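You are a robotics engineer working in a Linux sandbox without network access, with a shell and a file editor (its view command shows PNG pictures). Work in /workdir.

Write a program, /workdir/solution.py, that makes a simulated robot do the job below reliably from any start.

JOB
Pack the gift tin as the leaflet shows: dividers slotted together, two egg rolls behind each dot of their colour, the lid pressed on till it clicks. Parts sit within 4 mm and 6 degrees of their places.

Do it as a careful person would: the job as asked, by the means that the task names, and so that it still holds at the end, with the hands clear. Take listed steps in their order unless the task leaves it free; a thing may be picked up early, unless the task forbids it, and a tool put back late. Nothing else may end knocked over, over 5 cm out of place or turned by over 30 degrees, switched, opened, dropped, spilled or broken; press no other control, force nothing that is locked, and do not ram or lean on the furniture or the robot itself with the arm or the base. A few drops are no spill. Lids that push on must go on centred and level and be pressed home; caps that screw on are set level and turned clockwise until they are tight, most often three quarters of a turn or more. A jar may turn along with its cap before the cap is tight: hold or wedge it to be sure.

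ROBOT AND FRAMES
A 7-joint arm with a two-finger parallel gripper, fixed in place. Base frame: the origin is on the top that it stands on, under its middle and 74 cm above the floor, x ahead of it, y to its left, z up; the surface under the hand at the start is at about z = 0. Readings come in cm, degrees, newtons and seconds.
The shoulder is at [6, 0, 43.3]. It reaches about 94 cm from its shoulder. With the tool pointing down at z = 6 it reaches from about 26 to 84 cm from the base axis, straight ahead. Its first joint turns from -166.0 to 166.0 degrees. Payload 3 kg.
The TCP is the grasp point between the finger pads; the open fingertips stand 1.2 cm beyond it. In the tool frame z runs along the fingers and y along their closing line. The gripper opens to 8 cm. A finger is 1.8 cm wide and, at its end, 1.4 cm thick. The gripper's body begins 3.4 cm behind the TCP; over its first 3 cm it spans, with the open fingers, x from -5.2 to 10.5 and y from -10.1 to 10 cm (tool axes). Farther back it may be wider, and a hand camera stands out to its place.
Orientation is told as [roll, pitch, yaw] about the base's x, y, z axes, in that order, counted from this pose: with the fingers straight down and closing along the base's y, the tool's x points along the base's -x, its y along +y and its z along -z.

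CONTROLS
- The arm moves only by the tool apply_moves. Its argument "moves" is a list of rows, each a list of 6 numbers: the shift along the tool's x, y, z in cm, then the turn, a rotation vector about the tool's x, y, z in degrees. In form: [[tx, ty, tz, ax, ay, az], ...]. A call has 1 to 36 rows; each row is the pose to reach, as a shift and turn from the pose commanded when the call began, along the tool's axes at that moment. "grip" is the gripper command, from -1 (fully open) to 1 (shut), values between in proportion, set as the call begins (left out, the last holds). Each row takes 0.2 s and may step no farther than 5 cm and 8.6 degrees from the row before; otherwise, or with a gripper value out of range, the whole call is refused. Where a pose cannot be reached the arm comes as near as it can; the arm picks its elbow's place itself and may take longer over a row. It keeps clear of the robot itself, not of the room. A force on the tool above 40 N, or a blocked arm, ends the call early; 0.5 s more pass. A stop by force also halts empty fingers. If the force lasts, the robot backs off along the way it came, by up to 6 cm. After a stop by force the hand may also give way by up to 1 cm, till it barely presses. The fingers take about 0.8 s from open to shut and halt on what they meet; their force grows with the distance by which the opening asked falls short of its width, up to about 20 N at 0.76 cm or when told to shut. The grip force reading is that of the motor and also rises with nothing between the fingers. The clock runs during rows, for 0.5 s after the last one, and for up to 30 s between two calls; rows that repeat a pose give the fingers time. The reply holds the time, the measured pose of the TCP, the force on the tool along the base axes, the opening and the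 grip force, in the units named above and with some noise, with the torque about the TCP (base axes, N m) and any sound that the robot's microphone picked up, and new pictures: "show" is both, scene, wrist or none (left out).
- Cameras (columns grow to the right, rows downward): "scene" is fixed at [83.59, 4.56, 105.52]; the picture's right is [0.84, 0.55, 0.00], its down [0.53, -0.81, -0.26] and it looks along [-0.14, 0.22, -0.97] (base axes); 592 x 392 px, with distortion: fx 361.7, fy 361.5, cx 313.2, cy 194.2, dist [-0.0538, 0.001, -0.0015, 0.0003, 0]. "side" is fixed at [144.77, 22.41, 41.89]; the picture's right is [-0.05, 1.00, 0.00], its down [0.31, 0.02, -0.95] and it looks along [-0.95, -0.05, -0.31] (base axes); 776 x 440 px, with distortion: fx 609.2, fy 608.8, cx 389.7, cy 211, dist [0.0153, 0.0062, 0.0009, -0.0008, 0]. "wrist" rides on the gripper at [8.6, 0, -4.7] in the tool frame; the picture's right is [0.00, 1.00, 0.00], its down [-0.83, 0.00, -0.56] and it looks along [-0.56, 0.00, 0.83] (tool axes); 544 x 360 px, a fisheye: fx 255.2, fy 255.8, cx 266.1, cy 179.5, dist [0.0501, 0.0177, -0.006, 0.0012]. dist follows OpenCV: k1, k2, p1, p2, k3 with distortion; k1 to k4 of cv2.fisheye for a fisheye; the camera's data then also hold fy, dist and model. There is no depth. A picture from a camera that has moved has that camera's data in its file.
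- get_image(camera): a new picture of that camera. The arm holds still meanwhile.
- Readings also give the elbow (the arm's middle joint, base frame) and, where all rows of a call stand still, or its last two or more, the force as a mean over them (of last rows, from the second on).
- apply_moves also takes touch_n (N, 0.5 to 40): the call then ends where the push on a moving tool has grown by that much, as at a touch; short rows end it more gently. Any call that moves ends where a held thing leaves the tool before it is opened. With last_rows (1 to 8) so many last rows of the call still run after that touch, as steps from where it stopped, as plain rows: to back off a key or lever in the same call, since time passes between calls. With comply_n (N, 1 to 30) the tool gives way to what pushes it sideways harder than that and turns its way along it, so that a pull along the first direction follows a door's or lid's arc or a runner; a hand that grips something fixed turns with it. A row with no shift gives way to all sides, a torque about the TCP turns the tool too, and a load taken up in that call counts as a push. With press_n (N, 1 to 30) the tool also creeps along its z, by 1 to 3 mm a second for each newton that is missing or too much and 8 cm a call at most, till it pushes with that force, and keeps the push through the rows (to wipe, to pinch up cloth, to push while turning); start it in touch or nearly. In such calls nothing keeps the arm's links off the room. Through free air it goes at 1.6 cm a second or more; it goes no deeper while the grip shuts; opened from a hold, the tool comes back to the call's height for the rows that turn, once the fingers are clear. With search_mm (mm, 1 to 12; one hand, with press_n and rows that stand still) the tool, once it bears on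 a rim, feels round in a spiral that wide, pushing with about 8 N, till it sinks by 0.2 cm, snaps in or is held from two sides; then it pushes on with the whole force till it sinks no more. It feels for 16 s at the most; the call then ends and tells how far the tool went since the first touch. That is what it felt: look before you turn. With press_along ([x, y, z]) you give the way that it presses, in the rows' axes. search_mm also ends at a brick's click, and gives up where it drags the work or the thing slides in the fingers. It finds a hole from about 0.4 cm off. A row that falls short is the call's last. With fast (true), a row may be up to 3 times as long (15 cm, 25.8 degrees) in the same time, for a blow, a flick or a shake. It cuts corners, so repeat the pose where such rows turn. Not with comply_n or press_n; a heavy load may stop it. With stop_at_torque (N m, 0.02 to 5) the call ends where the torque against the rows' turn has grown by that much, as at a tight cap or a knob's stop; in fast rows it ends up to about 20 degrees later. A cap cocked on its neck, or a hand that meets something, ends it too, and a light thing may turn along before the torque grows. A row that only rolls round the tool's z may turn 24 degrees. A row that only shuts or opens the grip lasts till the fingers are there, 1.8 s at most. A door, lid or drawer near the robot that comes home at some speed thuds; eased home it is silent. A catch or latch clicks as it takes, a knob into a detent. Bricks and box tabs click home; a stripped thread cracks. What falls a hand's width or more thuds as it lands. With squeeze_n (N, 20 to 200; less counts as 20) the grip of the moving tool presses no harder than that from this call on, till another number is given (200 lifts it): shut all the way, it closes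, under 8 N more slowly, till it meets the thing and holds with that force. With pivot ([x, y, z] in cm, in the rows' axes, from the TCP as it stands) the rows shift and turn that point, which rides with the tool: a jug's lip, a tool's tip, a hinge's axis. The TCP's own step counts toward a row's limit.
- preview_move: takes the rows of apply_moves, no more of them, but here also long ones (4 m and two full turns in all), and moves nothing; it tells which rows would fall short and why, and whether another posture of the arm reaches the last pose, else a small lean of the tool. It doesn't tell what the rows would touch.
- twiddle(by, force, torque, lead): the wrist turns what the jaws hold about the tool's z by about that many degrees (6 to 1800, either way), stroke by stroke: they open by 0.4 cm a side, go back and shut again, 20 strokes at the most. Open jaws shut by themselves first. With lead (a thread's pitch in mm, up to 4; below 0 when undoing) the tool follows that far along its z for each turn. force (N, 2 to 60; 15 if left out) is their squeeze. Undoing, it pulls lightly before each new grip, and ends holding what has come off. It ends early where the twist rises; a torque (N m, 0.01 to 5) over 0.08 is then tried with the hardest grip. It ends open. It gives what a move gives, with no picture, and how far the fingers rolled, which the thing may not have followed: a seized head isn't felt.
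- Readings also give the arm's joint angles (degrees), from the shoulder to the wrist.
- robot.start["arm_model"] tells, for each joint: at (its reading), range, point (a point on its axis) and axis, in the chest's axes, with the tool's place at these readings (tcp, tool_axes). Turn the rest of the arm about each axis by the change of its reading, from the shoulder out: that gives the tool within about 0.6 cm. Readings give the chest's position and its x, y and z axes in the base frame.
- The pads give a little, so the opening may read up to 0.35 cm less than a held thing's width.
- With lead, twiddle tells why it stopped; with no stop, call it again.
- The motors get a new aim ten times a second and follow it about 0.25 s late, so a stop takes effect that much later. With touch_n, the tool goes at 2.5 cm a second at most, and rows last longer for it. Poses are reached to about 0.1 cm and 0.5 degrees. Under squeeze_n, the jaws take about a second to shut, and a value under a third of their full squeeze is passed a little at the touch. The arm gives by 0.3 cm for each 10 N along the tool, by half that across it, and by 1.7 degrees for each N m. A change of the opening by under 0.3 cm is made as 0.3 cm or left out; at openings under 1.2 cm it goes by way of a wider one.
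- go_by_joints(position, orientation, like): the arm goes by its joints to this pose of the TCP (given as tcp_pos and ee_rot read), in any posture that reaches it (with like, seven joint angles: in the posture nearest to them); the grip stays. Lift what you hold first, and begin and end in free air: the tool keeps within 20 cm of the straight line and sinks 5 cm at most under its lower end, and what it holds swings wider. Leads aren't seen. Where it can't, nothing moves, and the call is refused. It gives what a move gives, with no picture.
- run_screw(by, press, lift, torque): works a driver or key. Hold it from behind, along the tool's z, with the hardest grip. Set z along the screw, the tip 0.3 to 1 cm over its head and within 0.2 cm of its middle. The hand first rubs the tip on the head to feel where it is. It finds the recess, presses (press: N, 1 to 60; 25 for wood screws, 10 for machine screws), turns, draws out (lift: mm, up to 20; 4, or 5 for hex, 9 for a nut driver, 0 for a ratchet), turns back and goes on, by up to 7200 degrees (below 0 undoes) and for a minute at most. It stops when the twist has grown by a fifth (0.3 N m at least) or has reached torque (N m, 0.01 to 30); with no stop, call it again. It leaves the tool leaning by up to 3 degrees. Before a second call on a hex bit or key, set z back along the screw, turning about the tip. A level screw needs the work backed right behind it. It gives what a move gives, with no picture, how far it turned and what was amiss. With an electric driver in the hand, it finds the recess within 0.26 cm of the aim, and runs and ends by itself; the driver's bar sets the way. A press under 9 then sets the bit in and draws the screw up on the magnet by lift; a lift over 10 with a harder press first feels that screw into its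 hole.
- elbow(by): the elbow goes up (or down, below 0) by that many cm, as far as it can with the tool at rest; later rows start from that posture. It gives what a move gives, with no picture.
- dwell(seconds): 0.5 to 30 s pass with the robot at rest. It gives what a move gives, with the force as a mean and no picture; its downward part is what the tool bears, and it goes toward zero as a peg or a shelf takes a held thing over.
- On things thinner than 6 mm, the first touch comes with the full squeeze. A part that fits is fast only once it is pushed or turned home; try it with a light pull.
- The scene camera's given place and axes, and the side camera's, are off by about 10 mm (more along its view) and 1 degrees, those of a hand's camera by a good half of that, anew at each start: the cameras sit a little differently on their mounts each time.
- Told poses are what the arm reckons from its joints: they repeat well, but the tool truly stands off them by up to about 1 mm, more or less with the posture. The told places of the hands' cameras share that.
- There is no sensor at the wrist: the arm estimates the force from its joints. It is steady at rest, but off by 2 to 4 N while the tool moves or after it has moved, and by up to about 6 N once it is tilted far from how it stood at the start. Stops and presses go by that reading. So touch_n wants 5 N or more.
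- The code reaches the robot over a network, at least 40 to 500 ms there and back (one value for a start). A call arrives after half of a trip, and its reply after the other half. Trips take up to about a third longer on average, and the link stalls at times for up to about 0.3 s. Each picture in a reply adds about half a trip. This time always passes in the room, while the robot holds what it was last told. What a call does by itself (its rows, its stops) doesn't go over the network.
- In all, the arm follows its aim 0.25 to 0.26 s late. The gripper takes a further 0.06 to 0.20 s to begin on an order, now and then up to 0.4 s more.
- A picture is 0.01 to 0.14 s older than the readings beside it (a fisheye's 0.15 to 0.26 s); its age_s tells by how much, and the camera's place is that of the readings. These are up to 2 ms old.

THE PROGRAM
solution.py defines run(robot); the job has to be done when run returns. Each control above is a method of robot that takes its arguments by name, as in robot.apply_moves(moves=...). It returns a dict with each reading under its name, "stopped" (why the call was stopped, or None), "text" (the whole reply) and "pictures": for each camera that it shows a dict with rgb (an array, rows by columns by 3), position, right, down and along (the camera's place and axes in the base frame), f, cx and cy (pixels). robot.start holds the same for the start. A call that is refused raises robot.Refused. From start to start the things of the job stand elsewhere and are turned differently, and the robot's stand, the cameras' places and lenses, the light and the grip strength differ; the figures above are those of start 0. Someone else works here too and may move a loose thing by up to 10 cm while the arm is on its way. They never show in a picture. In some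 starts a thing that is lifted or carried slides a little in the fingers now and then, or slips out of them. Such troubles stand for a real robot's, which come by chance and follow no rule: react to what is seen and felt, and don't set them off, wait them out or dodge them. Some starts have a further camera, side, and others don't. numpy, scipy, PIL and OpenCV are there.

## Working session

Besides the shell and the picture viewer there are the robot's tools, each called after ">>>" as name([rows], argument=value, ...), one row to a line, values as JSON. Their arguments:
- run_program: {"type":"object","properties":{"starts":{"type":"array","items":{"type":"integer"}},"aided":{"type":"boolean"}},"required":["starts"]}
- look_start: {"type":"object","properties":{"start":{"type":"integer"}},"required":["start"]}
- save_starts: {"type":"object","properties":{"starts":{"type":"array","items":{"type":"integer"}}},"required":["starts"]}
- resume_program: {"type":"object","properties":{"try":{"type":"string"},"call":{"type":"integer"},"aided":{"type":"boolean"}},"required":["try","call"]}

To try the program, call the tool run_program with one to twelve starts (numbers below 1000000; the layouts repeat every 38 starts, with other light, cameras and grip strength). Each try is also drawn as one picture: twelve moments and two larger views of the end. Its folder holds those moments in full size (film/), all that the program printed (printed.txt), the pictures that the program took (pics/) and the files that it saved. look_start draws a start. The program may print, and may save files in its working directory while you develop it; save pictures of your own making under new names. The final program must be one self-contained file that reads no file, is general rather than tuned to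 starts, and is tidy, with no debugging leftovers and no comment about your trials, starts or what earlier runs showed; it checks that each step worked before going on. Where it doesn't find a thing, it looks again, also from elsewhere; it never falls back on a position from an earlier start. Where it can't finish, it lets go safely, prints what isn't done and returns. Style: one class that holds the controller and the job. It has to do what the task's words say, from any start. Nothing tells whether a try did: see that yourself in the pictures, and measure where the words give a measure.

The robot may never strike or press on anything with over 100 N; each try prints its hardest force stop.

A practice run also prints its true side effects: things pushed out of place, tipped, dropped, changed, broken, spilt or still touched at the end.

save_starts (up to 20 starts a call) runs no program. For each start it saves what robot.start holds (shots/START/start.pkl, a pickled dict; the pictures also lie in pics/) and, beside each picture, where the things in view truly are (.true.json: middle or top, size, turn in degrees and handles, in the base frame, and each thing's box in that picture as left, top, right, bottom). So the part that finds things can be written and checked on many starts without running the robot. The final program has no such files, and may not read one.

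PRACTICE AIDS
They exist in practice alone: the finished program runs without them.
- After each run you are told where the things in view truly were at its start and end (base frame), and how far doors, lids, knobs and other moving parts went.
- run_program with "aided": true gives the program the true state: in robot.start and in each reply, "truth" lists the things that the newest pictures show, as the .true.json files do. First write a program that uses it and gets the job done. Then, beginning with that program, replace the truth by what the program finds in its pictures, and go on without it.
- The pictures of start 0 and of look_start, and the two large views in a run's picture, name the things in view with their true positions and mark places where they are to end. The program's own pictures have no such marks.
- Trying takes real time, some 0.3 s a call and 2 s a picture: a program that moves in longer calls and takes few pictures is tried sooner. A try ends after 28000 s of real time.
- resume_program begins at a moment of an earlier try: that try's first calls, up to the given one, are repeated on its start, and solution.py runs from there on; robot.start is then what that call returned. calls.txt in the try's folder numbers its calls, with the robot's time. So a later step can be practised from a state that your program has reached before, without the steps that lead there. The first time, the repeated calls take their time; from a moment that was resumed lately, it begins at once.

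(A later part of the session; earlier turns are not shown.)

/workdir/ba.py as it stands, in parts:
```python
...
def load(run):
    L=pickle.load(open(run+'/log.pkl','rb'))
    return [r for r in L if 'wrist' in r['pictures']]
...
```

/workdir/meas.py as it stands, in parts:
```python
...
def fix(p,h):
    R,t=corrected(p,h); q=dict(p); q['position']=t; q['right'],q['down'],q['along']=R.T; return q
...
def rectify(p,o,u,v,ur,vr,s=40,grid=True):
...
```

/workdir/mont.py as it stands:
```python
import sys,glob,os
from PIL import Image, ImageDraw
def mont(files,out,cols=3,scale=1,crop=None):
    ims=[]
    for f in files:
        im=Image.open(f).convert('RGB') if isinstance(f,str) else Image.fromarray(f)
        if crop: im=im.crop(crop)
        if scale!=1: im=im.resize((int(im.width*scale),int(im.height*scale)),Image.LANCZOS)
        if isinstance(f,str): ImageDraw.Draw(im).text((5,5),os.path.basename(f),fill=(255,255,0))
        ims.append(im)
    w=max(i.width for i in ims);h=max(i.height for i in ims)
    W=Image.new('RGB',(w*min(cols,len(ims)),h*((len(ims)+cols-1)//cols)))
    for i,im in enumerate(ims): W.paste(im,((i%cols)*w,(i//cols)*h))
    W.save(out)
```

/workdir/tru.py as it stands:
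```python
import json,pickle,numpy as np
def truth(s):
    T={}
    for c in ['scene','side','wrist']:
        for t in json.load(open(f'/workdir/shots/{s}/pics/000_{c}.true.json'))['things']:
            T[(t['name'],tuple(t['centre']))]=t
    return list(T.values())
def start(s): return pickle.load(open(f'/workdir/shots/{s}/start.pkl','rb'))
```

```bash
cd /workdir; cat > dev/p1_vision.py <<'E'
"""Packs the egg roll gift tin: long divider, short dividers, rolls by flavour, lid.

Lengths are in cm and angles in degrees. A pose is a 4 x 4 matrix. A part's frame lies at the
middle of its foot, with z up and y along the line on which the fingers close on it.
"""
import itertools

import cv2
import numpy as np
from numpy.linalg import inv, norm
from scipy.optimize import linear_sum_assignment
from scipy.spatial.transform import Rotation

# ---------------------------------------------------------------- poses


def pose(shift=(0, 0, 0), turn=(0, 0, 0)):
    """The pose with this shift and this rotation vector."""
    T = np.eye(4)
    T[:3, :3] = Rotation.from_rotvec(np.array(turn, float), degrees=True).as_matrix()
    T[:3, 3] = shift
    return T


def flat(x, y, yaw, z=0.0):
    return pose((x, y, z), (0, 0, yaw))


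def raised(T, by):
    return pose((0, 0, by)) @ T


def downward(point, yaw, tilt=0, roll=0):
    """A tool pose with the fingers down; tilt lifts the camera's side, roll one end of the hand."""
    return pose(point, (0, 0, yaw)) @ pose(turn=(roll, 0, 0)) @ pose(turn=(0, 180 + tilt, 0))


def six(T):
    """Shift and rotation vector of a pose."""
    return np.r_[T[:3, 3], Rotation.from_matrix(T[:3, :3]).as_rotvec(degrees=True)]


def carry(T, points):
    return np.asarray(points, float) @ T[:3, :3].T + T[:3, 3]


def heading(T):
    return np.degrees(np.arctan2(T[1, 0], T[0, 0]))


def unit(v):
    return v / (norm(v, axis=-1, keepdims=True) + 1e-12)


def frame(x, y, z, origin):
    """The pose whose axes are nearest to these three."""
    u, _, v = np.linalg.svd(np.array([x, y, z], float).T)
    T = pose(origin)
    T[:3, :3] = u @ v
    return T


# ---------------------------------------------------------------- the things

TABLE, PAPER, UNKNOWN = (112, 132, 150), (172, 175, 175), (np.nan,) * 3
WOOD, WOOD_SIDE = (138, 100, 62), (105, 75, 48)
WALNUT, WALNUT_SIDE = (66, 43, 35), (50, 33, 28)
CARD, CARD_EDGE = (150, 150, 143), (190, 190, 185)
GREEN, GREEN_SIDE, NECK = (38, 82, 52), (28, 62, 44), (100, 112, 98)
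GOLD, GOLD_DARK, SHINE = (135, 124, 88), (80, 70, 38), (150, 150, 130)
FLAVOURS = {"plain": (160, 120, 58), "cocoa": (62, 38, 30), "green tea": (88, 112, 42),
            "strawberry": (158, 96, 110), "black sesame": (74, 72, 74)}

FLOOR, NECK_FOOT, RIM, PITCH = 1.5, 6.27, 7.7, 2.64
HEIGHT = {"long": 7.7, "short": 7.7, "roll": 8.5, "lid": 4.35}
HALF = {"long": (6.5, 0.1), "short": (2.44, 0.1), "roll": (1.0, 1.0), "lid": (6.94, 2.87)}
RACK_SLOTS = [flat(0, 8.5, 0, 1.2)] + [flat(x, 0, 90, 1.2) for x in (-6.3, -2.1, 2.1, 6.3)]
HOLES = [flat(4.6 * k, y, 0, 0.8) for y in (-2.7, 2.7) for k in range(-2, 3)]
DOTS = np.array([(k * 2.65, -2.72, 4.85) for k in range(-2, 3)])
LEAFLET_FACE = pose(turn=(61, 0, 0))


def solid(outline, sweep, cap, side=None):
    """A convex outline swept along a vector: its faces, their colours and its edges."""
    a, sweep = np.array(outline, float), np.array(sweep, float)
    b = np.roll(a, -1, 0)
    middle = a.mean(0) + sweep / 2
    end = np.cross(a[1] - a[0], a[2] - a[1])
    normals = unit(np.vstack([np.cross(b - a, sweep), end, end]))
    on = np.vstack([a, a[0], a[0] + sweep])
    normals *= np.sign(((on - middle) * normals).sum(1))[:, None]
    return dict(normals=normals, offsets=(on * normals).sum(1), middle=middle,
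                radius=norm(np.vstack([a, a + sweep]) - middle, axis=1).max(),
                colours=np.array([side or cap] * len(a) + [cap] * 2, float),
                edges=np.stack([np.vstack([a, a + sweep, a]), np.vstack([b, b + sweep, a + sweep])], 1))


def limits(*ranges):
    """Ranges as sorted pairs; a single number stands for that much to either side."""
    return np.array([sorted(r) if np.ndim(r) else (-r, r) for r in ranges], float)


def box(x, y, z, top, side=None, corner=0.0):
    (x0, x1), (y0, y1), (z0, z1) = limits(x, y, z)
    c = corner
    ring = [(x0 + c, y0), (x1 - c, y0), (x1, y0 + c), (x1, y1 - c),
            (x1 - c, y1), (x0 + c, y1), (x0, y1 - c), (x0, y0 + c)][::1 if c else 2]
    return solid([(u, v, z0) for u, v in ring], (0, 0, z1 - z0), top, side)


def disc(middle, radius, sweep, cap, side=None):
    """A cylinder along y or z."""
    t = np.arange(14) * np.pi / 7
    ring = np.outer(np.cos(t), (1, 0, 0)) + np.outer(np.sin(t), (0, 0, 1) if sweep[1] else (0, 1, 0))
    return solid(middle + 1.017 * radius * ring, sweep, cap, side)


def placed(T, solids):
    out = []
    for s in solids:
        normals = s["normals"] @ T[:3, :3].T
        out.append(dict(s, normals=normals, offsets=s["offsets"] + normals @ T[:3, 3],
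                        middle=carry(T, s["middle"]), edges=carry(T, s["edges"])))
    return out


def part_model(kind, flavour=None):
    (x, y), h = HALF[kind], HEIGHT[kind]
    if kind == "roll":
        colour = np.array(FLAVOURS.get(flavour, (95, 80, 60)))
        return [disc((0, 0, 0), 0.98, (0, 0, h), tuple(colour), tuple(0.85 * colour)),
                disc((0, 0, h), 0.48, (0, 0, 0.01), tuple(0.3 * colour))]
    if kind == "lid":
        solids = [box(x, y, (0, h), GREEN, corner=0.34)]
        for s in (-1, 1):
            solids += [box(5.9, (s * 2.06, s * 2.18), (h, h + 0.01), GOLD),
                       box((s * 6.07, s * 6.19), 1.9, (h, h + 0.01), GOLD)]
        return solids
    c = 0.35
    ring = [(c - x, 0), (x - c, 0), (x, c), (x, h - c), (x - c, h), (c - x, h), (-x, h - c), (-x, c)]
    return [solid([(u, -y, z) for u, z in ring], (0, 2 * y, 0), CARD, CARD_EDGE)]


def tin_model():
    solids = [box(10.3, 4.14, (0, 1.15), WOOD, WOOD_SIDE), box(6.56, 2.52, (1.15, FLOOR), GOLD)]
    for s in (-1, 1):
        solids += [box((s * 6.9, s * 8.2), 4.18, (1.15, 3.93), WOOD, WOOD_SIDE),
                   box(6.9, (s * 2.85, s * 4.18), (1.15, 2.33), WOOD, WOOD_SIDE),
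                   box(6.56, (s * 2.52, s * 2.54), (FLOOR, RIM), SHINE, GOLD_DARK),
                   box((s * 6.56, s * 6.58), 2.52, (FLOOR, RIM), SHINE, GOLD_DARK)]
        for z, colour in (((1.15, NECK_FOOT), GREEN_SIDE), ((NECK_FOOT, RIM), NECK)):
            solids += [box(6.76, (s * 2.54, s * 2.72), z, SHINE, colour),
                       box((s * 6.58, s * 6.76), 2.72, z, SHINE, colour)]
    return solids


def dots_model(flavours):
    return [disc(middle, radius, (0, -depth, 0), colour) for middle, flavour in zip(DOTS, flavours)
            for radius, depth, colour in ((0.9, 0.01, SHINE), (0.78, 0.02, FLAVOURS[flavour]))]


def rack_model():
    solids = [box(7.96, (-3.46, 10.4), (0, 1.2), WALNUT, WALNUT_SIDE)]
    for k, slot in enumerate(RACK_SLOTS):
        solids += placed(slot, [box(2.3 if k else 5.2, 1.0, (0, 2.2), WALNUT, WALNUT_SIDE)])
    return solids


def block_model():
    return [box(11.98, 5.29, (0, 4.0), WOOD, WOOD_SIDE)] + [
        disc(hole[:3, 3] + (0, 0, 3.2), 1.2, (0, 0, 0.01), WALNUT) for hole in HOLES]


def leaflet_model():
    """The printed face, in a frame at the middle of its foot; it leans back toward +y."""
    solids = [box(21, (0, 30.4), (-0.1, 0), PAPER), box((5.9, 19.7), (1.8, 7.6), (0, 0.02), GREEN_SIDE)]
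    for x, y in (((-6.7, 1.7), (2.0, 8.3)), ((-18, -12.5), (4, 7)), ((-19.3, -11.5), (19.7, 24))):
        solids.append(box(x, y, (0, 0.02), GREEN_SIDE))
    for x, y in itertools.product((-15.5, -5.3, 4.8, 15), (10.8, 19.6)):
        solids.append(box((x - 3, x + 3), (y, y + 3.2), (0, 0.01), NECK))
    return placed(LEAFLET_FACE, solids)


def finger_model(opening):
    """What the fingers hide from the hand camera, in the tool frame."""
    y = opening / 2
    return [box(1.2, (s * near, s * far), z, UNKNOWN) for s in (-1, 1)
            for near, far, z in ((y + 0.15, y + 1.8, (-1.2, 1.5)), (y + 0.6, y + 3.0, (-4, -0.6)))]


def cast(solids, eye, rays):
    """Colour and distance of what each unit ray from the eye meets first."""
    depth = np.full(len(rays), np.inf)
    colour = np.tile(np.array(TABLE, float), (len(rays), 1))
    for s in solids:
        to = s["middle"] - eye
        spare = to @ to - s["radius"] ** 2
        near = np.flatnonzero(rays @ to > (np.sqrt(spare) if spare > 0 else -np.inf))
        slope = s["normals"] @ rays[near].T + 1e-12
        reach = (s["offsets"] - s["normals"] @ eye)[:, None] / slope
        enter = np.where(slope < 0, reach, -np.inf)
        first = enter.max(0)
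        hit = (first > 0) & (first < depth[near]) & (first < np.where(slope > 0, reach, np.inf).min(0))
        depth[near[hit]] = first[hit]
        colour[near[hit]] = s["colours"][enter[:, hit].argmax(0)]
    return colour, depth


# ---------------------------------------------------------------- pictures

MOUNT = frame((0, 1, 0), (-0.8269, 0, -0.5624), (-0.5624, 0, 0.8269), (8.58, 0, -4.72))
OPPONENT = np.array([[0.3, 0.3, 0.3], [0.71, 0, -0.71], [-0.41, 0.82, -0.41]]).T


def project(view, points, camera=None):
    """Pixels of points of the base frame; far outside the picture for those that the lens misses."""
    T = view["camera"] if camera is None else camera
    x, y, z = np.moveaxis((points - T[:3, 3]) @ T[:3, :3], -1, 0)
    k = view["dist"]
    r = np.hypot(x, y) + 1e-9
    angle = np.arctan2(r, z)
    if view["model"] == "fisheye":
        s = angle * np.polyval([k[3], k[2], k[1], k[0], 1], angle ** 2) / r
        u, v = x * s, y * s
    else:
        a, b = x / np.maximum(z, r / 2), y / np.maximum(z, r / 2)
        r2 = a * a + b * b
        s = np.polyval([k[4], k[1], k[0], 1], r2)
        u = a * s + 2 * k[2] * a * b + k[3] * (r2 + 2 * a * a)
        v = b * s + 2 * k[3] * a * b + k[2] * (r2 + 2 * b * b)
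    pixels = np.stack([view["f"] * u + view["cx"], view["fy"] * v + view["cy"]], -1)
    return np.where((angle < 1.05)[..., None], pixels, -1e4)


def sample(view, points):
    """Colours seen at an array of rows of points; NaN outside the picture."""
    return cv2.remap(view["rgb"], project(view, points).astype(np.float32), None, cv2.INTER_LINEAR,
                     borderMode=cv2.BORDER_CONSTANT, borderValue=UNKNOWN)


def tones(rgb):
    """Brightness, warmth and greenness, in a form in which a change of light is a mere offset."""
    return (np.log(np.asarray(rgb) + 12.0) @ (OPPONENT * (0.7, 1.0, 1.5))).astype(np.float32)


def name_flavours(colours):
    """The flavours that fit these colours best, each used equally often, and the worst misfit."""
    names = list(FLAVOURS) * (len(colours) // len(FLAVOURS))
    seen, known = tones(colours), tones([FLAVOURS[name] for name in names])
    misfit = norm((seen - seen.mean(0))[:, None] - (known - known.mean(0)), axis=2)
    rows, columns = linear_sum_assignment(misfit ** 2)
    return [names[k] for k in columns], misfit[rows, columns].max()


def search(view, solids, middle, span, yaws, cell=0.5, z=3.0):
    """The likeness (1 at best) and the likeliest pose of a thing standing within span of middle."""
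    eye, centre = view["camera"][:3, 3], np.array([middle[0], middle[1], z])
    best = (-1.0, flat(*middle, 0))

    def grid(n, step):
        u, v = np.meshgrid(np.arange(-n, n + 1) * step, np.arange(-n, n + 1) * step)
        return centre + np.stack([u, v, 0 * u], -1)

    if np.isnan(sample(view, grid(1, span))).all():
        return best
    corners = np.vstack([s["edges"][:, 0] for s in solids])
    sights = [carry(flat(*middle, yaw), corners) - eye for yaw in yaws]
    shadows = [(eye + p * (z - eye[2]) / np.minimum(p[:, 2:], -3) - centre)[:, :2] for p in sights]
    half, slide = int(min(np.abs(shadows).max(), 45) / cell + 5), int(span / cell + 1)
    seen = tones(sample(view, grid(half + slide, cell)))
    known = np.isfinite(seen[..., 0]).astype(np.float32)
    seen = cv2.GaussianBlur(np.nan_to_num(seen - np.nanmean(seen, (0, 1))), (0, 0), 0.8) * known[..., None]
    layers = [known, (seen ** 2).sum(2), *cv2.split(seen)]
    rays = unit(grid(half, cell) - eye)
    for yaw, shadow in zip(yaws, shadows):
        mask = np.zeros(rays.shape[:2], np.uint8)
        cv2.fillConvexPoly(mask, cv2.convexHull(np.rint(shadow / cell + half).astype(np.int32)), 1)
        mask = cv2.dilate(mask, cv2.getStructuringElement(cv2.MORPH_ELLIPSE, (7, 7))) > 0
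        back = inv(flat(*middle, yaw))
        drawn = np.tile(np.array(TABLE, float), mask.shape + (1,))
        drawn[mask] = cast(solids, carry(back, eye), rays[mask] @ back[:3, :3].T)[0]
        drawn = cv2.GaussianBlur(tones(drawn), (0, 0), 0.8)
        drawn = (drawn - drawn[mask].mean(0)) * mask[..., None]
        count, power, *sums = [cv2.matchTemplate(a, mask.astype(np.float32), cv2.TM_CCORR) for a in layers]
        spread = np.maximum(power - sum(a * a for a in sums) / np.maximum(count, 1), 0)
        likeness = 2 * cv2.matchTemplate(seen, drawn, cv2.TM_CCORR) / (spread + (drawn ** 2).sum() + 1e-6)
        row, column = np.unravel_index(likeness.argmax(), likeness.shape)
        if likeness[row, column] > best[0]:
            x, y = centre[:2] + (np.array([column, row]) - slide) * cell
            best = (float(likeness[row, column]), flat(x, y, yaw))
    return best


def scan(view, solids, tiles, span, cell, z):
    """The likeliest poses of a thing, best first; tiles pair a place with the yaws to try round it."""
    rough = [search(view, solids, middle, span, yaws, 1.7 * cell, z) for middle, yaws in tiles]
    rough = [T for likeness, T in sorted(rough, key=lambda found: -found[0])[:7] if likeness > 0.2]
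    fine = [search(view, solids, T[:2, 3], 8 * cell, heading(T) + np.arange(-12, 13, 4), cell, z) for T in rough]
    return sorted(fine, key=lambda found: -found[0])


def match_edges(view, solids, T, reach, others=()):
    """Points on a thing's visible edges, the pixels where the picture shows them (up to reach
    pixels off), the edges' normals there and how far each match can be trusted."""
    eye, f = view["camera"][:3, 3], view["f"]
    edges = np.vstack([s["edges"] for s in solids])
    along = edges[:, 1] - edges[:, 0]
    counts = np.ceil(norm(along, axis=1) / norm(carry(T, edges.mean(1)) - eye, axis=1) * f / 5 - 0.2).astype(int)
    which = np.repeat(np.arange(len(edges)), counts)
    share = (np.arange(len(which)) - np.repeat(np.cumsum(counts) - counts, counts) + 0.5) / counts[which]
    points = edges[which, 0] + along[which] * share[:, None]
    sight = carry(T, points) - eye
    scene = placed(T, solids) + list(others)
    clear = cast(scene, eye, unit(sight))[1] > norm(sight, axis=1) - 0.05
    points, sight = points[clear], unit(sight[clear])
    across = unit(np.cross(sight, along[which[clear]] @ T[:3, :3].T)) / f

    steps = np.arange(-2.75, 3, 0.5)
    rays = unit(sight[:, None] + across[:, None] * steps[:, None]).reshape(-1, 3)
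    drawn = np.diff(cast(scene, eye, rays)[0].reshape(-1, len(steps), 3) @ OPPONENT, axis=1)
    useful = (norm(drawn[:, len(steps) // 2 - 1], axis=1) > 16) & np.isfinite(drawn).all((1, 2))
    points, sight, across, drawn = [a[useful] for a in (points, sight, across, drawn)]
    if len(points) == 0:
        return points, points[:, :2], points[:, :2], points[:, 0]
    taps = np.arange(len(steps) + 3)
    drawn = np.einsum("ij,njc->nic", np.exp(-0.5 * ((taps[:, None] - taps[2:-2]) / 1.6) ** 2), drawn)
    drawn /= norm(drawn, axis=(1, 2), keepdims=True)

    slide, tangent = int(2 * reach) + 1, np.cross(across, sight)
    steps = (np.arange(len(taps) + 2 * slide + 1) - len(taps) / 2 - slide) / 2
    line = eye + sight[:, None] + across[:, None] * steps[:, None]
    seen = sum(sample(view, line + k * tangent[:, None]) for k in (-1.5, 0, 1.5)) / 3
    inside = np.isfinite(seen).all((1, 2))
    seen = np.lib.stride_tricks.sliding_window_view(np.diff(np.nan_to_num(seen) @ OPPONENT, axis=1), len(taps), 1)
    product = np.einsum("nsci,nic->ns", seen, drawn)
    likeness = product / (norm(seen, axis=(2, 3)) + 2.5)
    shifts = np.arange(-slide, slide + 1) / 2
    peak = (product[:, 1:-1] >= product[:, :-2]) & (product[:, 1:-1] >= product[:, 2:])
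    merit = peak * (likeness * np.exp(-0.25 * (shifts / reach) ** 2))[:, 1:-1]
    k, n = merit.argmax(1) + 1, np.arange(len(points))
    a, b, c = product[n, k - 1], product[n, k], product[n, k + 1]
    shift = shifts[k] + 0.5 * np.clip((a - c) / (2 * (a - 2 * b + c) - 1e-9), -0.5, 0.5)
    trust = np.clip((likeness[n, k] - 0.4) / 0.35, 0, 1) * (merit.max(1) > 0)
    pixels = project(view, eye + sight + across * shift[:, None])
    normals = unit((project(view, eye + sight + tangent) - project(view, eye + sight))[:, ::-1] * (1, -1))
    return points[inside], pixels[inside], normals[inside], trust[inside]


def misses(view, match, T, camera=None):
    """By how many pixels the matched edges lie off, with the thing at pose T."""
    points, pixels, normals, _ = match
    return ((project(view, carry(T, points), camera) - pixels) * normals).sum(1)


def solve(residuals, trust, doubt, x, scale):
    """Robust least squares; doubt tells how far each unknown may be expected to lie from zero."""
    for _ in range(6):
        r = residuals(x)
        J = np.stack([(residuals(x + 1e-3 * e) - r) / 1e-3 for e in np.eye(len(x))], 1)
        w = 0.25 * trust / (1 + (r / scale) ** 2) ** 2
        x = x - np.linalg.solve(J.T @ (J * w[:, None]) + np.diag(1 / doubt ** 2), J.T @ (r * w) + x / doubt ** 2)
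    return x


def fit(view, solids, guess, doubt, reaches=(6, 3, 1.5), others=()):
    """The pose near guess that lays a thing's edges on the picture's, and the share that agree."""
    def moved(v):
        return guess @ pose(v[:3], v[3:])

    x = np.zeros(6)
    for reach in reaches:
        match = match_edges(view, solids, moved(x), reach, others)
        if len(match[0]) < 12:
            return guess, 0.0
        x = solve(lambda v: misses(view, match, moved(v)), match[3], np.array(doubt, float), x, 0.6 * reach)
    return moved(x), float(np.mean((match[3] > 0.3) & (np.abs(misses(view, match, moved(x))) < 1.0)))


E
cat > dev/p2_arm.py <<'E'
# ---------------------------------------------------------------- the arm

SHOULDER, UPPER_ARM, FOREARM, WRIST = np.array([(6, 0, 43.3), (8.25, 0, 31.6), (-8.25, 0, 38.4), (-8.8, 0, 20.7)])
RANGES = np.array([(-164, 164), (-99, 99), (-164, 164), (33, 174), (-164, 164), (-33, 179), (-209, 119)], float)
HAND_BALLS = np.array([(x, y, -4.5, 1.1) for x in (-0.9, 0.9) for y in np.linspace(-9, 9, 11)]
                      + [(0, y, -7.6, 3.0) for y in np.linspace(-7.3, 7.3, 6)]
                      + [(-4.4, -0.9, -5.2, 1.0), (-4.4, 0.9, -5.2, 1.0), (-3.6, 0, -7, 2.2), (9.2, 0, -5.6, 2.2),
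                         (6.5, 0, -7.3, 1.0), (0, -6, -13.5, 3.0), (0, 0, -12.5, 4.5), (0, 0, -16.5, 4.5)])


def spin(axis, angles):
    """Rotation matrices about the y (1) or z (2) axis, for an array of angles."""
    c, s = np.cos(np.radians(angles)), np.sin(np.radians(angles))
    i, j = (axis + 1) % 3, (axis + 2) % 3
    R = np.zeros(np.shape(angles) + (3, 3))
    R[..., axis, axis], R[..., i, i], R[..., j, j], R[..., j, i], R[..., i, j] = 1, c, c, s, -s
    return R


def links(q):
    """Elbow, wrist and tool poses for rows of joint angles."""
    q = np.atleast_2d(q).T
    R = spin(2, q[0]) @ spin(1, q[1]) @ spin(2, q[2])
    elbow = SHOULDER + R @ UPPER_ARM
    R = R @ spin(1, q[3])
    wrist = elbow + R @ FOREARM
    R = R @ spin(2, q[4]) @ spin(1, q[5])
    tools = np.tile(np.eye(4), (len(R), 1, 1))
    tools[:, :3, 3], tools[:, :3, :3] = wrist + R @ WRIST, R @ spin(2, q[6])
    return elbow, wrist, tools


def postures(T):
    """Rows of joint angles that put the tool at pose T, with the last joint stepped through its range."""
    q7, wrist_side, shoulder_side = [a.ravel() for a in np.meshgrid(np.arange(-206, 118, 3.0), (1, -1), (1, -1))]
    R = T[:3, :3] @ spin(2, -q7)
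    d = T[:3, 3] - R @ WRIST - SHOULDER
    bend = ((d ** 2).sum(1) - UPPER_ARM @ UPPER_ARM - FOREARM @ FOREARM) / (2 * norm(UPPER_ARM) * norm(FOREARM))
    straight = np.arctan2(UPPER_ARM[0], UPPER_ARM[2]) - np.arctan2(FOREARM[0], FOREARM[2])
    q4 = np.degrees(straight + np.arccos(np.clip(bend, -1, 1)))
    a, _, b = (spin(1, -q4) @ UPPER_ARM + FOREARM).T
    x, y, z = np.einsum("nij,ni->jn", R, d)
    sine = -y / a
    cosine = wrist_side * np.sqrt(np.maximum(1 - sine ** 2, 0))
    q5 = np.degrees(np.arctan2(sine, cosine))
    q6 = (np.degrees(np.arctan2(a * cosine, b) - np.arctan2(x, z)) + 90) % 360 - 90
    R = R @ spin(1, -q6) @ spin(2, -q5) @ spin(1, -q4)
    s = shoulder_side
    q1, q2, q3 = np.degrees([np.arctan2(s * R[:, 1, 2], s * R[:, 0, 2]), s * np.arccos(np.clip(R[:, 2, 2], -1, 1)),
                             np.arctan2(s * R[:, 2, 1], -s * R[:, 2, 0])])
    q = np.stack([q1, q2, q3, q4, q5, q6, q7], 1)
    return q[(np.abs(bend) < 1) & (np.abs(sine) < 1) & ((q > RANGES[:, 0] + 2) & (q < RANGES[:, 1] - 2)).all(1)]


def strain(q):
    """How awkward postures are: near the ends of the joints' ranges, or twisted."""
    spare = np.minimum(q - RANGES[:, 0], RANGES[:, 1] - q)
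    return (3 * np.exp(-spare / 9)).sum(-1) + (q[..., 2] / 90) ** 2 + (q[..., 4] / 90) ** 2


def obstacle(T, x, y, z, rounding=0.0):
    span = limits(x, y, z)
    return np.r_[inv(T @ pose(span.mean(1)))[:3].ravel(), (span[:, 1] - span[:, 0]) / 2, rounding]


def gaps(balls, obstacles):
    """For each row of balls (x, y, z, radius), the least distance to the obstacles."""
    o = np.array(obstacles)
    back = o[:, :12].reshape(-1, 3, 4)
    local = (balls[..., :3] @ back[:, :, :3].reshape(-1, 3).T).reshape(balls.shape[:-1] + (-1, 3)) + back[:, :, 3]
    out = np.abs(local) - o[:, 12:15]
    distance = norm(np.maximum(out, 0), axis=-1) + np.minimum(out.max(-1), 0) - o[:, 15]
    return (distance - balls[..., 3:]).min((-2, -1))


def finger_balls(opening):
    return np.array([(0, s * (opening / 2 + y), z, 0.95) for s in (-1, 1)
                     for y, z in ((0.6, 0.3), (0.7, -1.0), (1.7, -2.4))])


ROOM = [obstacle(pose(), 200, 200, (-20, 0)),
        obstacle(pose(), (-20, 15.5), (-14, 22), (0, 10)),
        obstacle(pose((-16.5, 17, 0)), 0, 0, (0, 150), 4.0)]
COLUMN = [obstacle(pose(), (-3, 6), 1.0, (10, 17), 7.0), obstacle(pose(), (6, 6), 0, (10, 44), 6.0)]


def clearance(q, extra, obstacles):
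    """For rows of joint angles, the gap between the arm and the obstacles; extra are more balls on the tool."""
    elbow, wrist, tools = links(q)
    own = np.vstack([HAND_BALLS, extra])
    hand = np.concatenate([own[:, :3] @ tools[:, :3, :3].transpose(0, 2, 1) + tools[:, None, :3, 3],
                           np.tile(own[:, 3:], (len(tools), 1, 1))], 2)
    head = tools[:, :3, 3] - WRIST[2] * tools[:, :3, 2]
    chain = [(head, 6.0), (wrist, 9.0), ((2 * wrist + elbow) / 3, 9.0), ((wrist + 2 * elbow) / 3, 8.0),
             (elbow, 10.0), ((elbow + SHOULDER) / 2, 8.0)]
    arm = np.stack([np.c_[p, np.full(len(p), r)] for p, r in chain], 1)
    return np.minimum(gaps(hand, ROOM + COLUMN + obstacles), gaps(arm, ROOM + obstacles))


E
cat > dev/util.py <<'E'
import sys,pickle,time
sys.path[:0]=['/workdir','/workdir/dev']
import glob as _g
for _f in sorted(_g.glob('/workdir/dev/p[0-9]_*.py')): exec(compile(open(_f).read(),_f,'exec'))
from mont import mont
from tru import truth,start
np.set_printoptions(precision=2,suppress=True,linewidth=200)
def mkview(p,h=None):
    v=dict(p); v['rgb']=np.asarray(p['rgb'],np.float32); v['told']=frame(p['right'],p['down'],p['along'],p['position'])
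    v['camera']=v['told'] if h is None else v['told']@pose(h[:3],h[3:]); return v
def logs(run,cam='wrist'):
    return [r for r in pickle.load(open('/workdir/runs/'+run+'/log.pkl','rb')) if cam in r['pictures']]
H0=np.array([0.01,-0.64,-0.63,0.38,0.35,0.01])
def draw(view,solids,T,s=3,pad=15,others=(),reach=1.5):
    match=match_edges(view,solids,T,reach,others)
    im=cv2.resize(np.clip(view['rgb']*1.2,0,255).astype(np.uint8),None,fx=s,fy=s,interpolation=cv2.INTER_CUBIC)
    uv=project(view,carry(T,match[0])); m=misses(view,match,T)
    for (u,v),w,e in zip(uv,match[3],m):
        c=(0,0,255) if w<0.3 else (0,255,0) if abs(e)<0.5 else (255,255,0) if abs(e)<1 else (255,0,0)
        cv2.circle(im,(int((u+.5)*s*16-8),int((v+.5)*s*16-8)),16,c,-1,cv2.LINE_AA,4)
    if not len(uv): return im
    a=np.maximum(uv.min(0)-pad,0).astype(int)*s;b=(uv.max(0)+pad).astype(int)*s
    return im[a[1]:b[1],a[0]:b[0]]
ARR=['green tea','plain','strawberry','black sesame','cocoa','cocoa','black sesame','plain','green tea','strawberry']
LAY={**pickle.load(open('/workdir/dev/lay0.pkl','rb')),**pickle.load(open('/workdir/dev/lay1.pkl','rb'))}
E
cat > dev/t7.py <<'E'
from util import *
rng=np.random.default_rng(0)
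for _ in range(5):
    q=rng.uniform(RANGES[:,0]+5,RANGES[:,1]-5); q[6]=-206+3*round((q[6]+206)/3); T=links(q)[2][0]; t=time.time(); Q=postures(T)
    print(len(Q),np.abs(Q-q).max(1).min().round(5),np.abs(links(Q)[2]-T).max().round(6),time.time()-t)
print(downward((1,2,3),0),links(start(0)['joint angles'])[2])
# feasibility of the shorts
for s in (29,30,8,24,21,31,5,12,34,1,2,23):
    L=LAY[s]
    for k in (1,2):
        P=L['rack']@RACK_SLOTS[k]; res=[]
        obs=[obstacle(L['rack']@RACK_SLOTS[j],2.44,.1,(0,7.7)) for j in range(1,k)]+[obstacle(L['rack'],8,(-3.5,10.4),(0,3.4)),obstacle(L['tin'],6.8,2.8,(0,9.2))]
        for yaw in (0,180):
          for tilt in (-12,0,15,30,45,60,75,90):
            G=P@downward((0,0,7.3),yaw,tilt); o=[]
            for dz in (0,4,8):
                Q=postures(raised(G,dz))
                if not len(Q): break
                c=clearance(Q,finger_balls(2),obs); ok=c>min(.3,c.max()-.01); i=np.flatnonzero(ok)[strain(Q[ok]).argmin()]; o.append((c[i],strain(Q[i])))
            else: res.append((yaw,tilt,round(min(a for a,b in o),1),round(max(b for a,b in o),1)))
        print(s,k,' '.join('%d/%d:%.1f,%.1f'%r for r in res if r[2]>-1.5))
E
python dev/t7.py
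```

```text
59 0.0 0.0 0.0012316703796386719
31 0.0 0.0 0.0009050369262695312
20 0.0 0.0 0.0007984638214111328
95 0.0 0.0 0.0008802413940429688
58 0.0 0.0 0.0008137226104736328
[[-1.  0.  0.  1.]
 [ 0.  1.  0.  2.]
 [-0.  0. -1.  3.]
 [ 0.  0.  0.  1.]] [[[-1.   -0.   -0.   54.13]
  [-0.    1.   -0.   -3.9 ]
  [ 0.   -0.   -1.   35.19]
  [ 0.    0.    0.    1.  ]]]
29 1 0/15:-0.4,4.9 0/30:0.7,5.9 0/45:0.2,3.5 0/60:0.2,1.5 0/75:0.1,0.6 0/90:-0.7,0.2 180/-12:-0.6,5.0
29 2 0/-12:-0.2,5.4 0/0:0.9,5.0 0/15:1.4,4.3 0/30:1.2,6.1 0/45:1.0,2.6 0/60:0.7,1.1 0/75:0.5,0.5 0/90:-0.7,0.2 180/-12:1.4,4.2 180/0:0.9,5.0 180/15:-0.4,5.4 180/30:-1.4,4.9
30 1 0/0:-0.7,6.2 0/15:-0.6,4.7 0/45:-0.8,2.7 0/60:-1.2,1.0 180/-12:-0.6,4.7 180/0:-0.7,6.1
30 2 0/-12:0.9,5.4 0/0:1.5,4.7 0/15:1.4,4.4 0/45:-0.1,1.8 0/60:-1.1,0.7 180/-12:1.4,4.2 180/0:1.5,4.7 180/15:0.6,5.6 180/30:-0.6,5.3 180/45:-1.4,4.5
8 1 0/0:1.0,5.2 0/15:1.1,4.7 0/30:0.8,4.0 0/45:-0.1,1.7 0/60:-1.1,0.6 180/-12:1.1,4.5 180/0:1.0,5.2
8 2 0/-12:1.4,5.0 0/0:1.5,4.3 0/15:1.4,4.6 0/30:0.9,3.2 0/45:0.2,1.2 0/60:-0.1,0.5 0/75:-0.1,0.2 0/90:-0.7,0.1 180/-12:1.4,4.3 180/0:1.5,4.2 180/15:1.4,5.3 180/30:0.8,5.5 180/45:-0.7,4.6 180/60:-1.3,4.4
24 1 0/-12:-0.6,6.2 0/0:0.2,5.2 0/15:0.0,4.4 0/30:-0.2,7.9 0/45:-0.4,2.3 0/60:-1.1,0.9 180/-12:0.1,4.3 180/0:0.2,5.2 180/15:-0.9,6.4
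24 2 0/-12:1.4,4.2 0/0:1.5,4.1 0/15:1.4,4.3 0/30:0.8,3.6 0/45:-0.1,1.6 0/60:-1.1,0.7 180/-12:1.4,4.0 180/0:1.5,4.1 180/15:1.4,4.3 180/30:0.8,4.1 180/45:-0.1,3.9 180/60:-1.1,5.1
21 1 0/-12:-0.2,4.7 0/0:0.2,4.8 0/15:0.6,4.1 0/30:0.8,5.2 0/45:-0.1,3.4 0/60:-1.1,1.4 180/-12:0.5,4.1 180/0:0.2,4.8 180/15:-0.3,4.6 180/30:-0.4,4.3 180/45:-0.2,4.8 180/60:-1.1,3.5
21 2 0/-12:1.4,3.4 0/0:1.5,3.8 0/15:1.4,3.9 0/30:1.2,4.1 0/45:0.6,1.9 0/60:0.2,1.0 0/75:-0.5,0.5 0/90:-0.7,0.3 180/-12:1.4,3.6 180/0:1.5,3.8 180/15:1.4,3.4 180/30:1.2,3.7 180/45:1.0,4.9 180/60:0.7,2.1 180/75:0.5,1.1 180/90:0.4,0.6
31 1 0/-12:-1.2,7.8 0/0:-0.3,4.6 0/15:0.0,5.3 0/30:0.1,2.9 0/45:-0.1,0.9 0/60:-1.1,0.3 180/-12:0.0,4.8 180/0:-0.0,4.6
31 2 0/-12:0.2,5.6 0/0:1.5,4.3 0/15:1.4,5.2 0/30:0.8,2.7 0/45:0.0,0.8 0/60:-0.5,0.3 0/75:-0.4,0.1 0/90:-0.7,0.1 180/-12:1.4,4.7 180/0:1.5,4.3 180/15:1.4,6.8
5 1 0/-12:1.1,4.0 0/0:0.9,4.5 0/15:1.1,4.0 0/30:0.8,4.4 0/45:-0.1,4.0 0/60:-1.1,1.8 180/-12:1.0,3.9 180/0:0.9,4.5 180/15:1.1,4.0 180/30:0.9,4.2 180/45:0.1,6.4 180/60:-0.3,2.1 180/75:-0.2,1.0 180/90:-0.3,0.5
5 2 0/-12:1.4,3.4 0/0:1.5,3.7 0/15:1.4,3.7 0/30:1.2,4.7 0/45:0.4,2.3 0/60:-0.3,1.2 180/-12:1.4,3.4 180/0:1.5,3.7 180/15:1.4,3.4 180/30:1.2,4.2 180/45:1.0,2.6 180/60:0.7,1.4 180/75:0.5,0.8 180/90:0.4,0.5
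12 1 0/-12:1.5,5.4 0/0:1.7,4.6 0/15:1.5,4.5 0/30:0.8,3.7 0/45:-0.1,1.6 0/60:-1.1,0.6 180/-12:1.6,4.2 180/0:1.7,4.5 180/15:1.2,5.6 180/30:-0.2,5.6
12 2 0/-12:1.4,3.8 0/0:1.5,3.8 0/15:1.4,4.6 0/30:0.9,2.7 0/45:0.1,1.1 0/60:-0.5,0.5 0/75:-0.6,0.2 0/90:-0.7,0.1 180/-12:1.4,4.2 180/0:1.5,3.8 180/15:1.4,4.0 180/30:0.9,4.0 180/45:-0.0,3.7 180/60:-0.8,4.4 180/75:-1.1,2.3 180/90:-1.2,1.2
34 1 0/-12:0.5,5.8 0/0:2.6,4.3 0/15:3.9,4.9 0/30:3.0,2.9 0/45:3.9,1.0 0/60:2.9,0.4 0/75:1.2,0.1 0/90:-0.7,0.1 180/-12:3.9,4.5 180/0:3.5,4.3 180/15:2.6,6.3
34 2 0/-12:1.4,4.3 0/0:1.5,3.8 0/15:1.4,5.1 0/30:1.2,2.4 0/45:1.0,0.8 0/60:0.7,0.3 0/75:0.5,0.1 0/90:-0.7,0.1 180/-12:1.4,4.5 180/0:1.5,3.8 180/15:1.4,4.6 180/30:1.2,5.2 180/45:0.9,4.6 180/60:-0.4,4.1
1 1 0/-12:0.4,4.2 0/0:0.3,4.1 0/15:0.1,4.3 0/30:-0.3,3.6 0/45:-1.0,1.5 0/60:-1.1,0.7 180/-12:0.1,4.0 180/0:0.3,4.1 180/15:0.4,4.3 180/30:0.5,4.2 180/45:-0.1,3.9 180/60:-1.1,5.0
1 2 0/-12:1.4,3.1 0/0:1.5,3.6 0/15:1.4,3.9 0/30:0.8,2.7 0/45:-0.1,1.0 0/60:-1.1,0.5 180/-12:1.4,4.1 180/0:1.5,3.6 180/15:1.4,3.1 180/30:0.8,3.3 180/45:-0.0,3.6 180/60:-0.6,2.6 180/75:-0.5,1.5 180/90:-0.5,0.9
2 1 0/-12:-0.7,5.1 0/0:-0.7,4.2 0/15:-0.8,4.8 0/30:-0.8,3.0 0/45:-0.8,1.1 0/60:-1.3,0.4 180/-12:-0.8,4.4 180/0:-0.7,4.2 180/15:-0.7,5.4 180/30:-0.6,5.9 180/45:-1.4,4.9
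2 2 0/-12:1.4,3.7 0/0:1.5,3.7 0/15:1.4,3.9 0/30:0.8,2.5 0/45:-0.1,0.8 0/60:-1.1,0.3 180/-12:1.4,4.4 180/0:1.5,3.7 180/15:1.4,3.9 180/30:0.8,4.2 180/45:-0.1,3.8 180/60:-1.1,3.9
23 1 0/-12:-0.1,6.6 0/0:0.9,4.2 0/15:1.2,5.5 0/30:0.8,2.2 0/45:-0.0,0.7 0/60:-0.5,0.2 0/75:-0.5,0.1 0/90:-0.7,0.0 180/-12:1.2,4.9 180/0:0.9,4.2 180/15:0.6,7.9
23 2 0/-12:0.3,5.0 0/0:1.5,4.0 0/15:1.4,5.6 0/30:1.2,2.1 0/45:1.0,0.6 0/60:0.7,0.2 0/75:0.5,0.1 0/90:-0.7,0.0 180/-12:1.4,4.9 180/0:1.5,4.0 180/15:1.4,5.7
```

```bash
cd /workdir; cat > dev/t8.py <<'E'
from util import *
import meas
L=logs('004_start0'); V=[mkview(r['pictures']['wrist'],H0) for r in L]
D=dict(x1=15.5,y1=22,z1=10,z0=6.5,y0=-14)
def M(): return [box((-20,D['x1']),(D['y0'],D['y1']),(D['z0'],D['z1']),(48,48,52),(28,28,31))]
ims=[meas.rectify(meas.fix(L[i]['pictures']['wrist'],H0),[0,0,10],[1,0,0],[0,1,0],(-5,25),(-5,28),s=22) for i in (11,12,14,15,16,18)]
mont([np.clip(i*1.8,0,255).astype(np.uint8) for i in ims],'v/a.png',3)
E
python dev/t8.py
```

```text
(no output)
```

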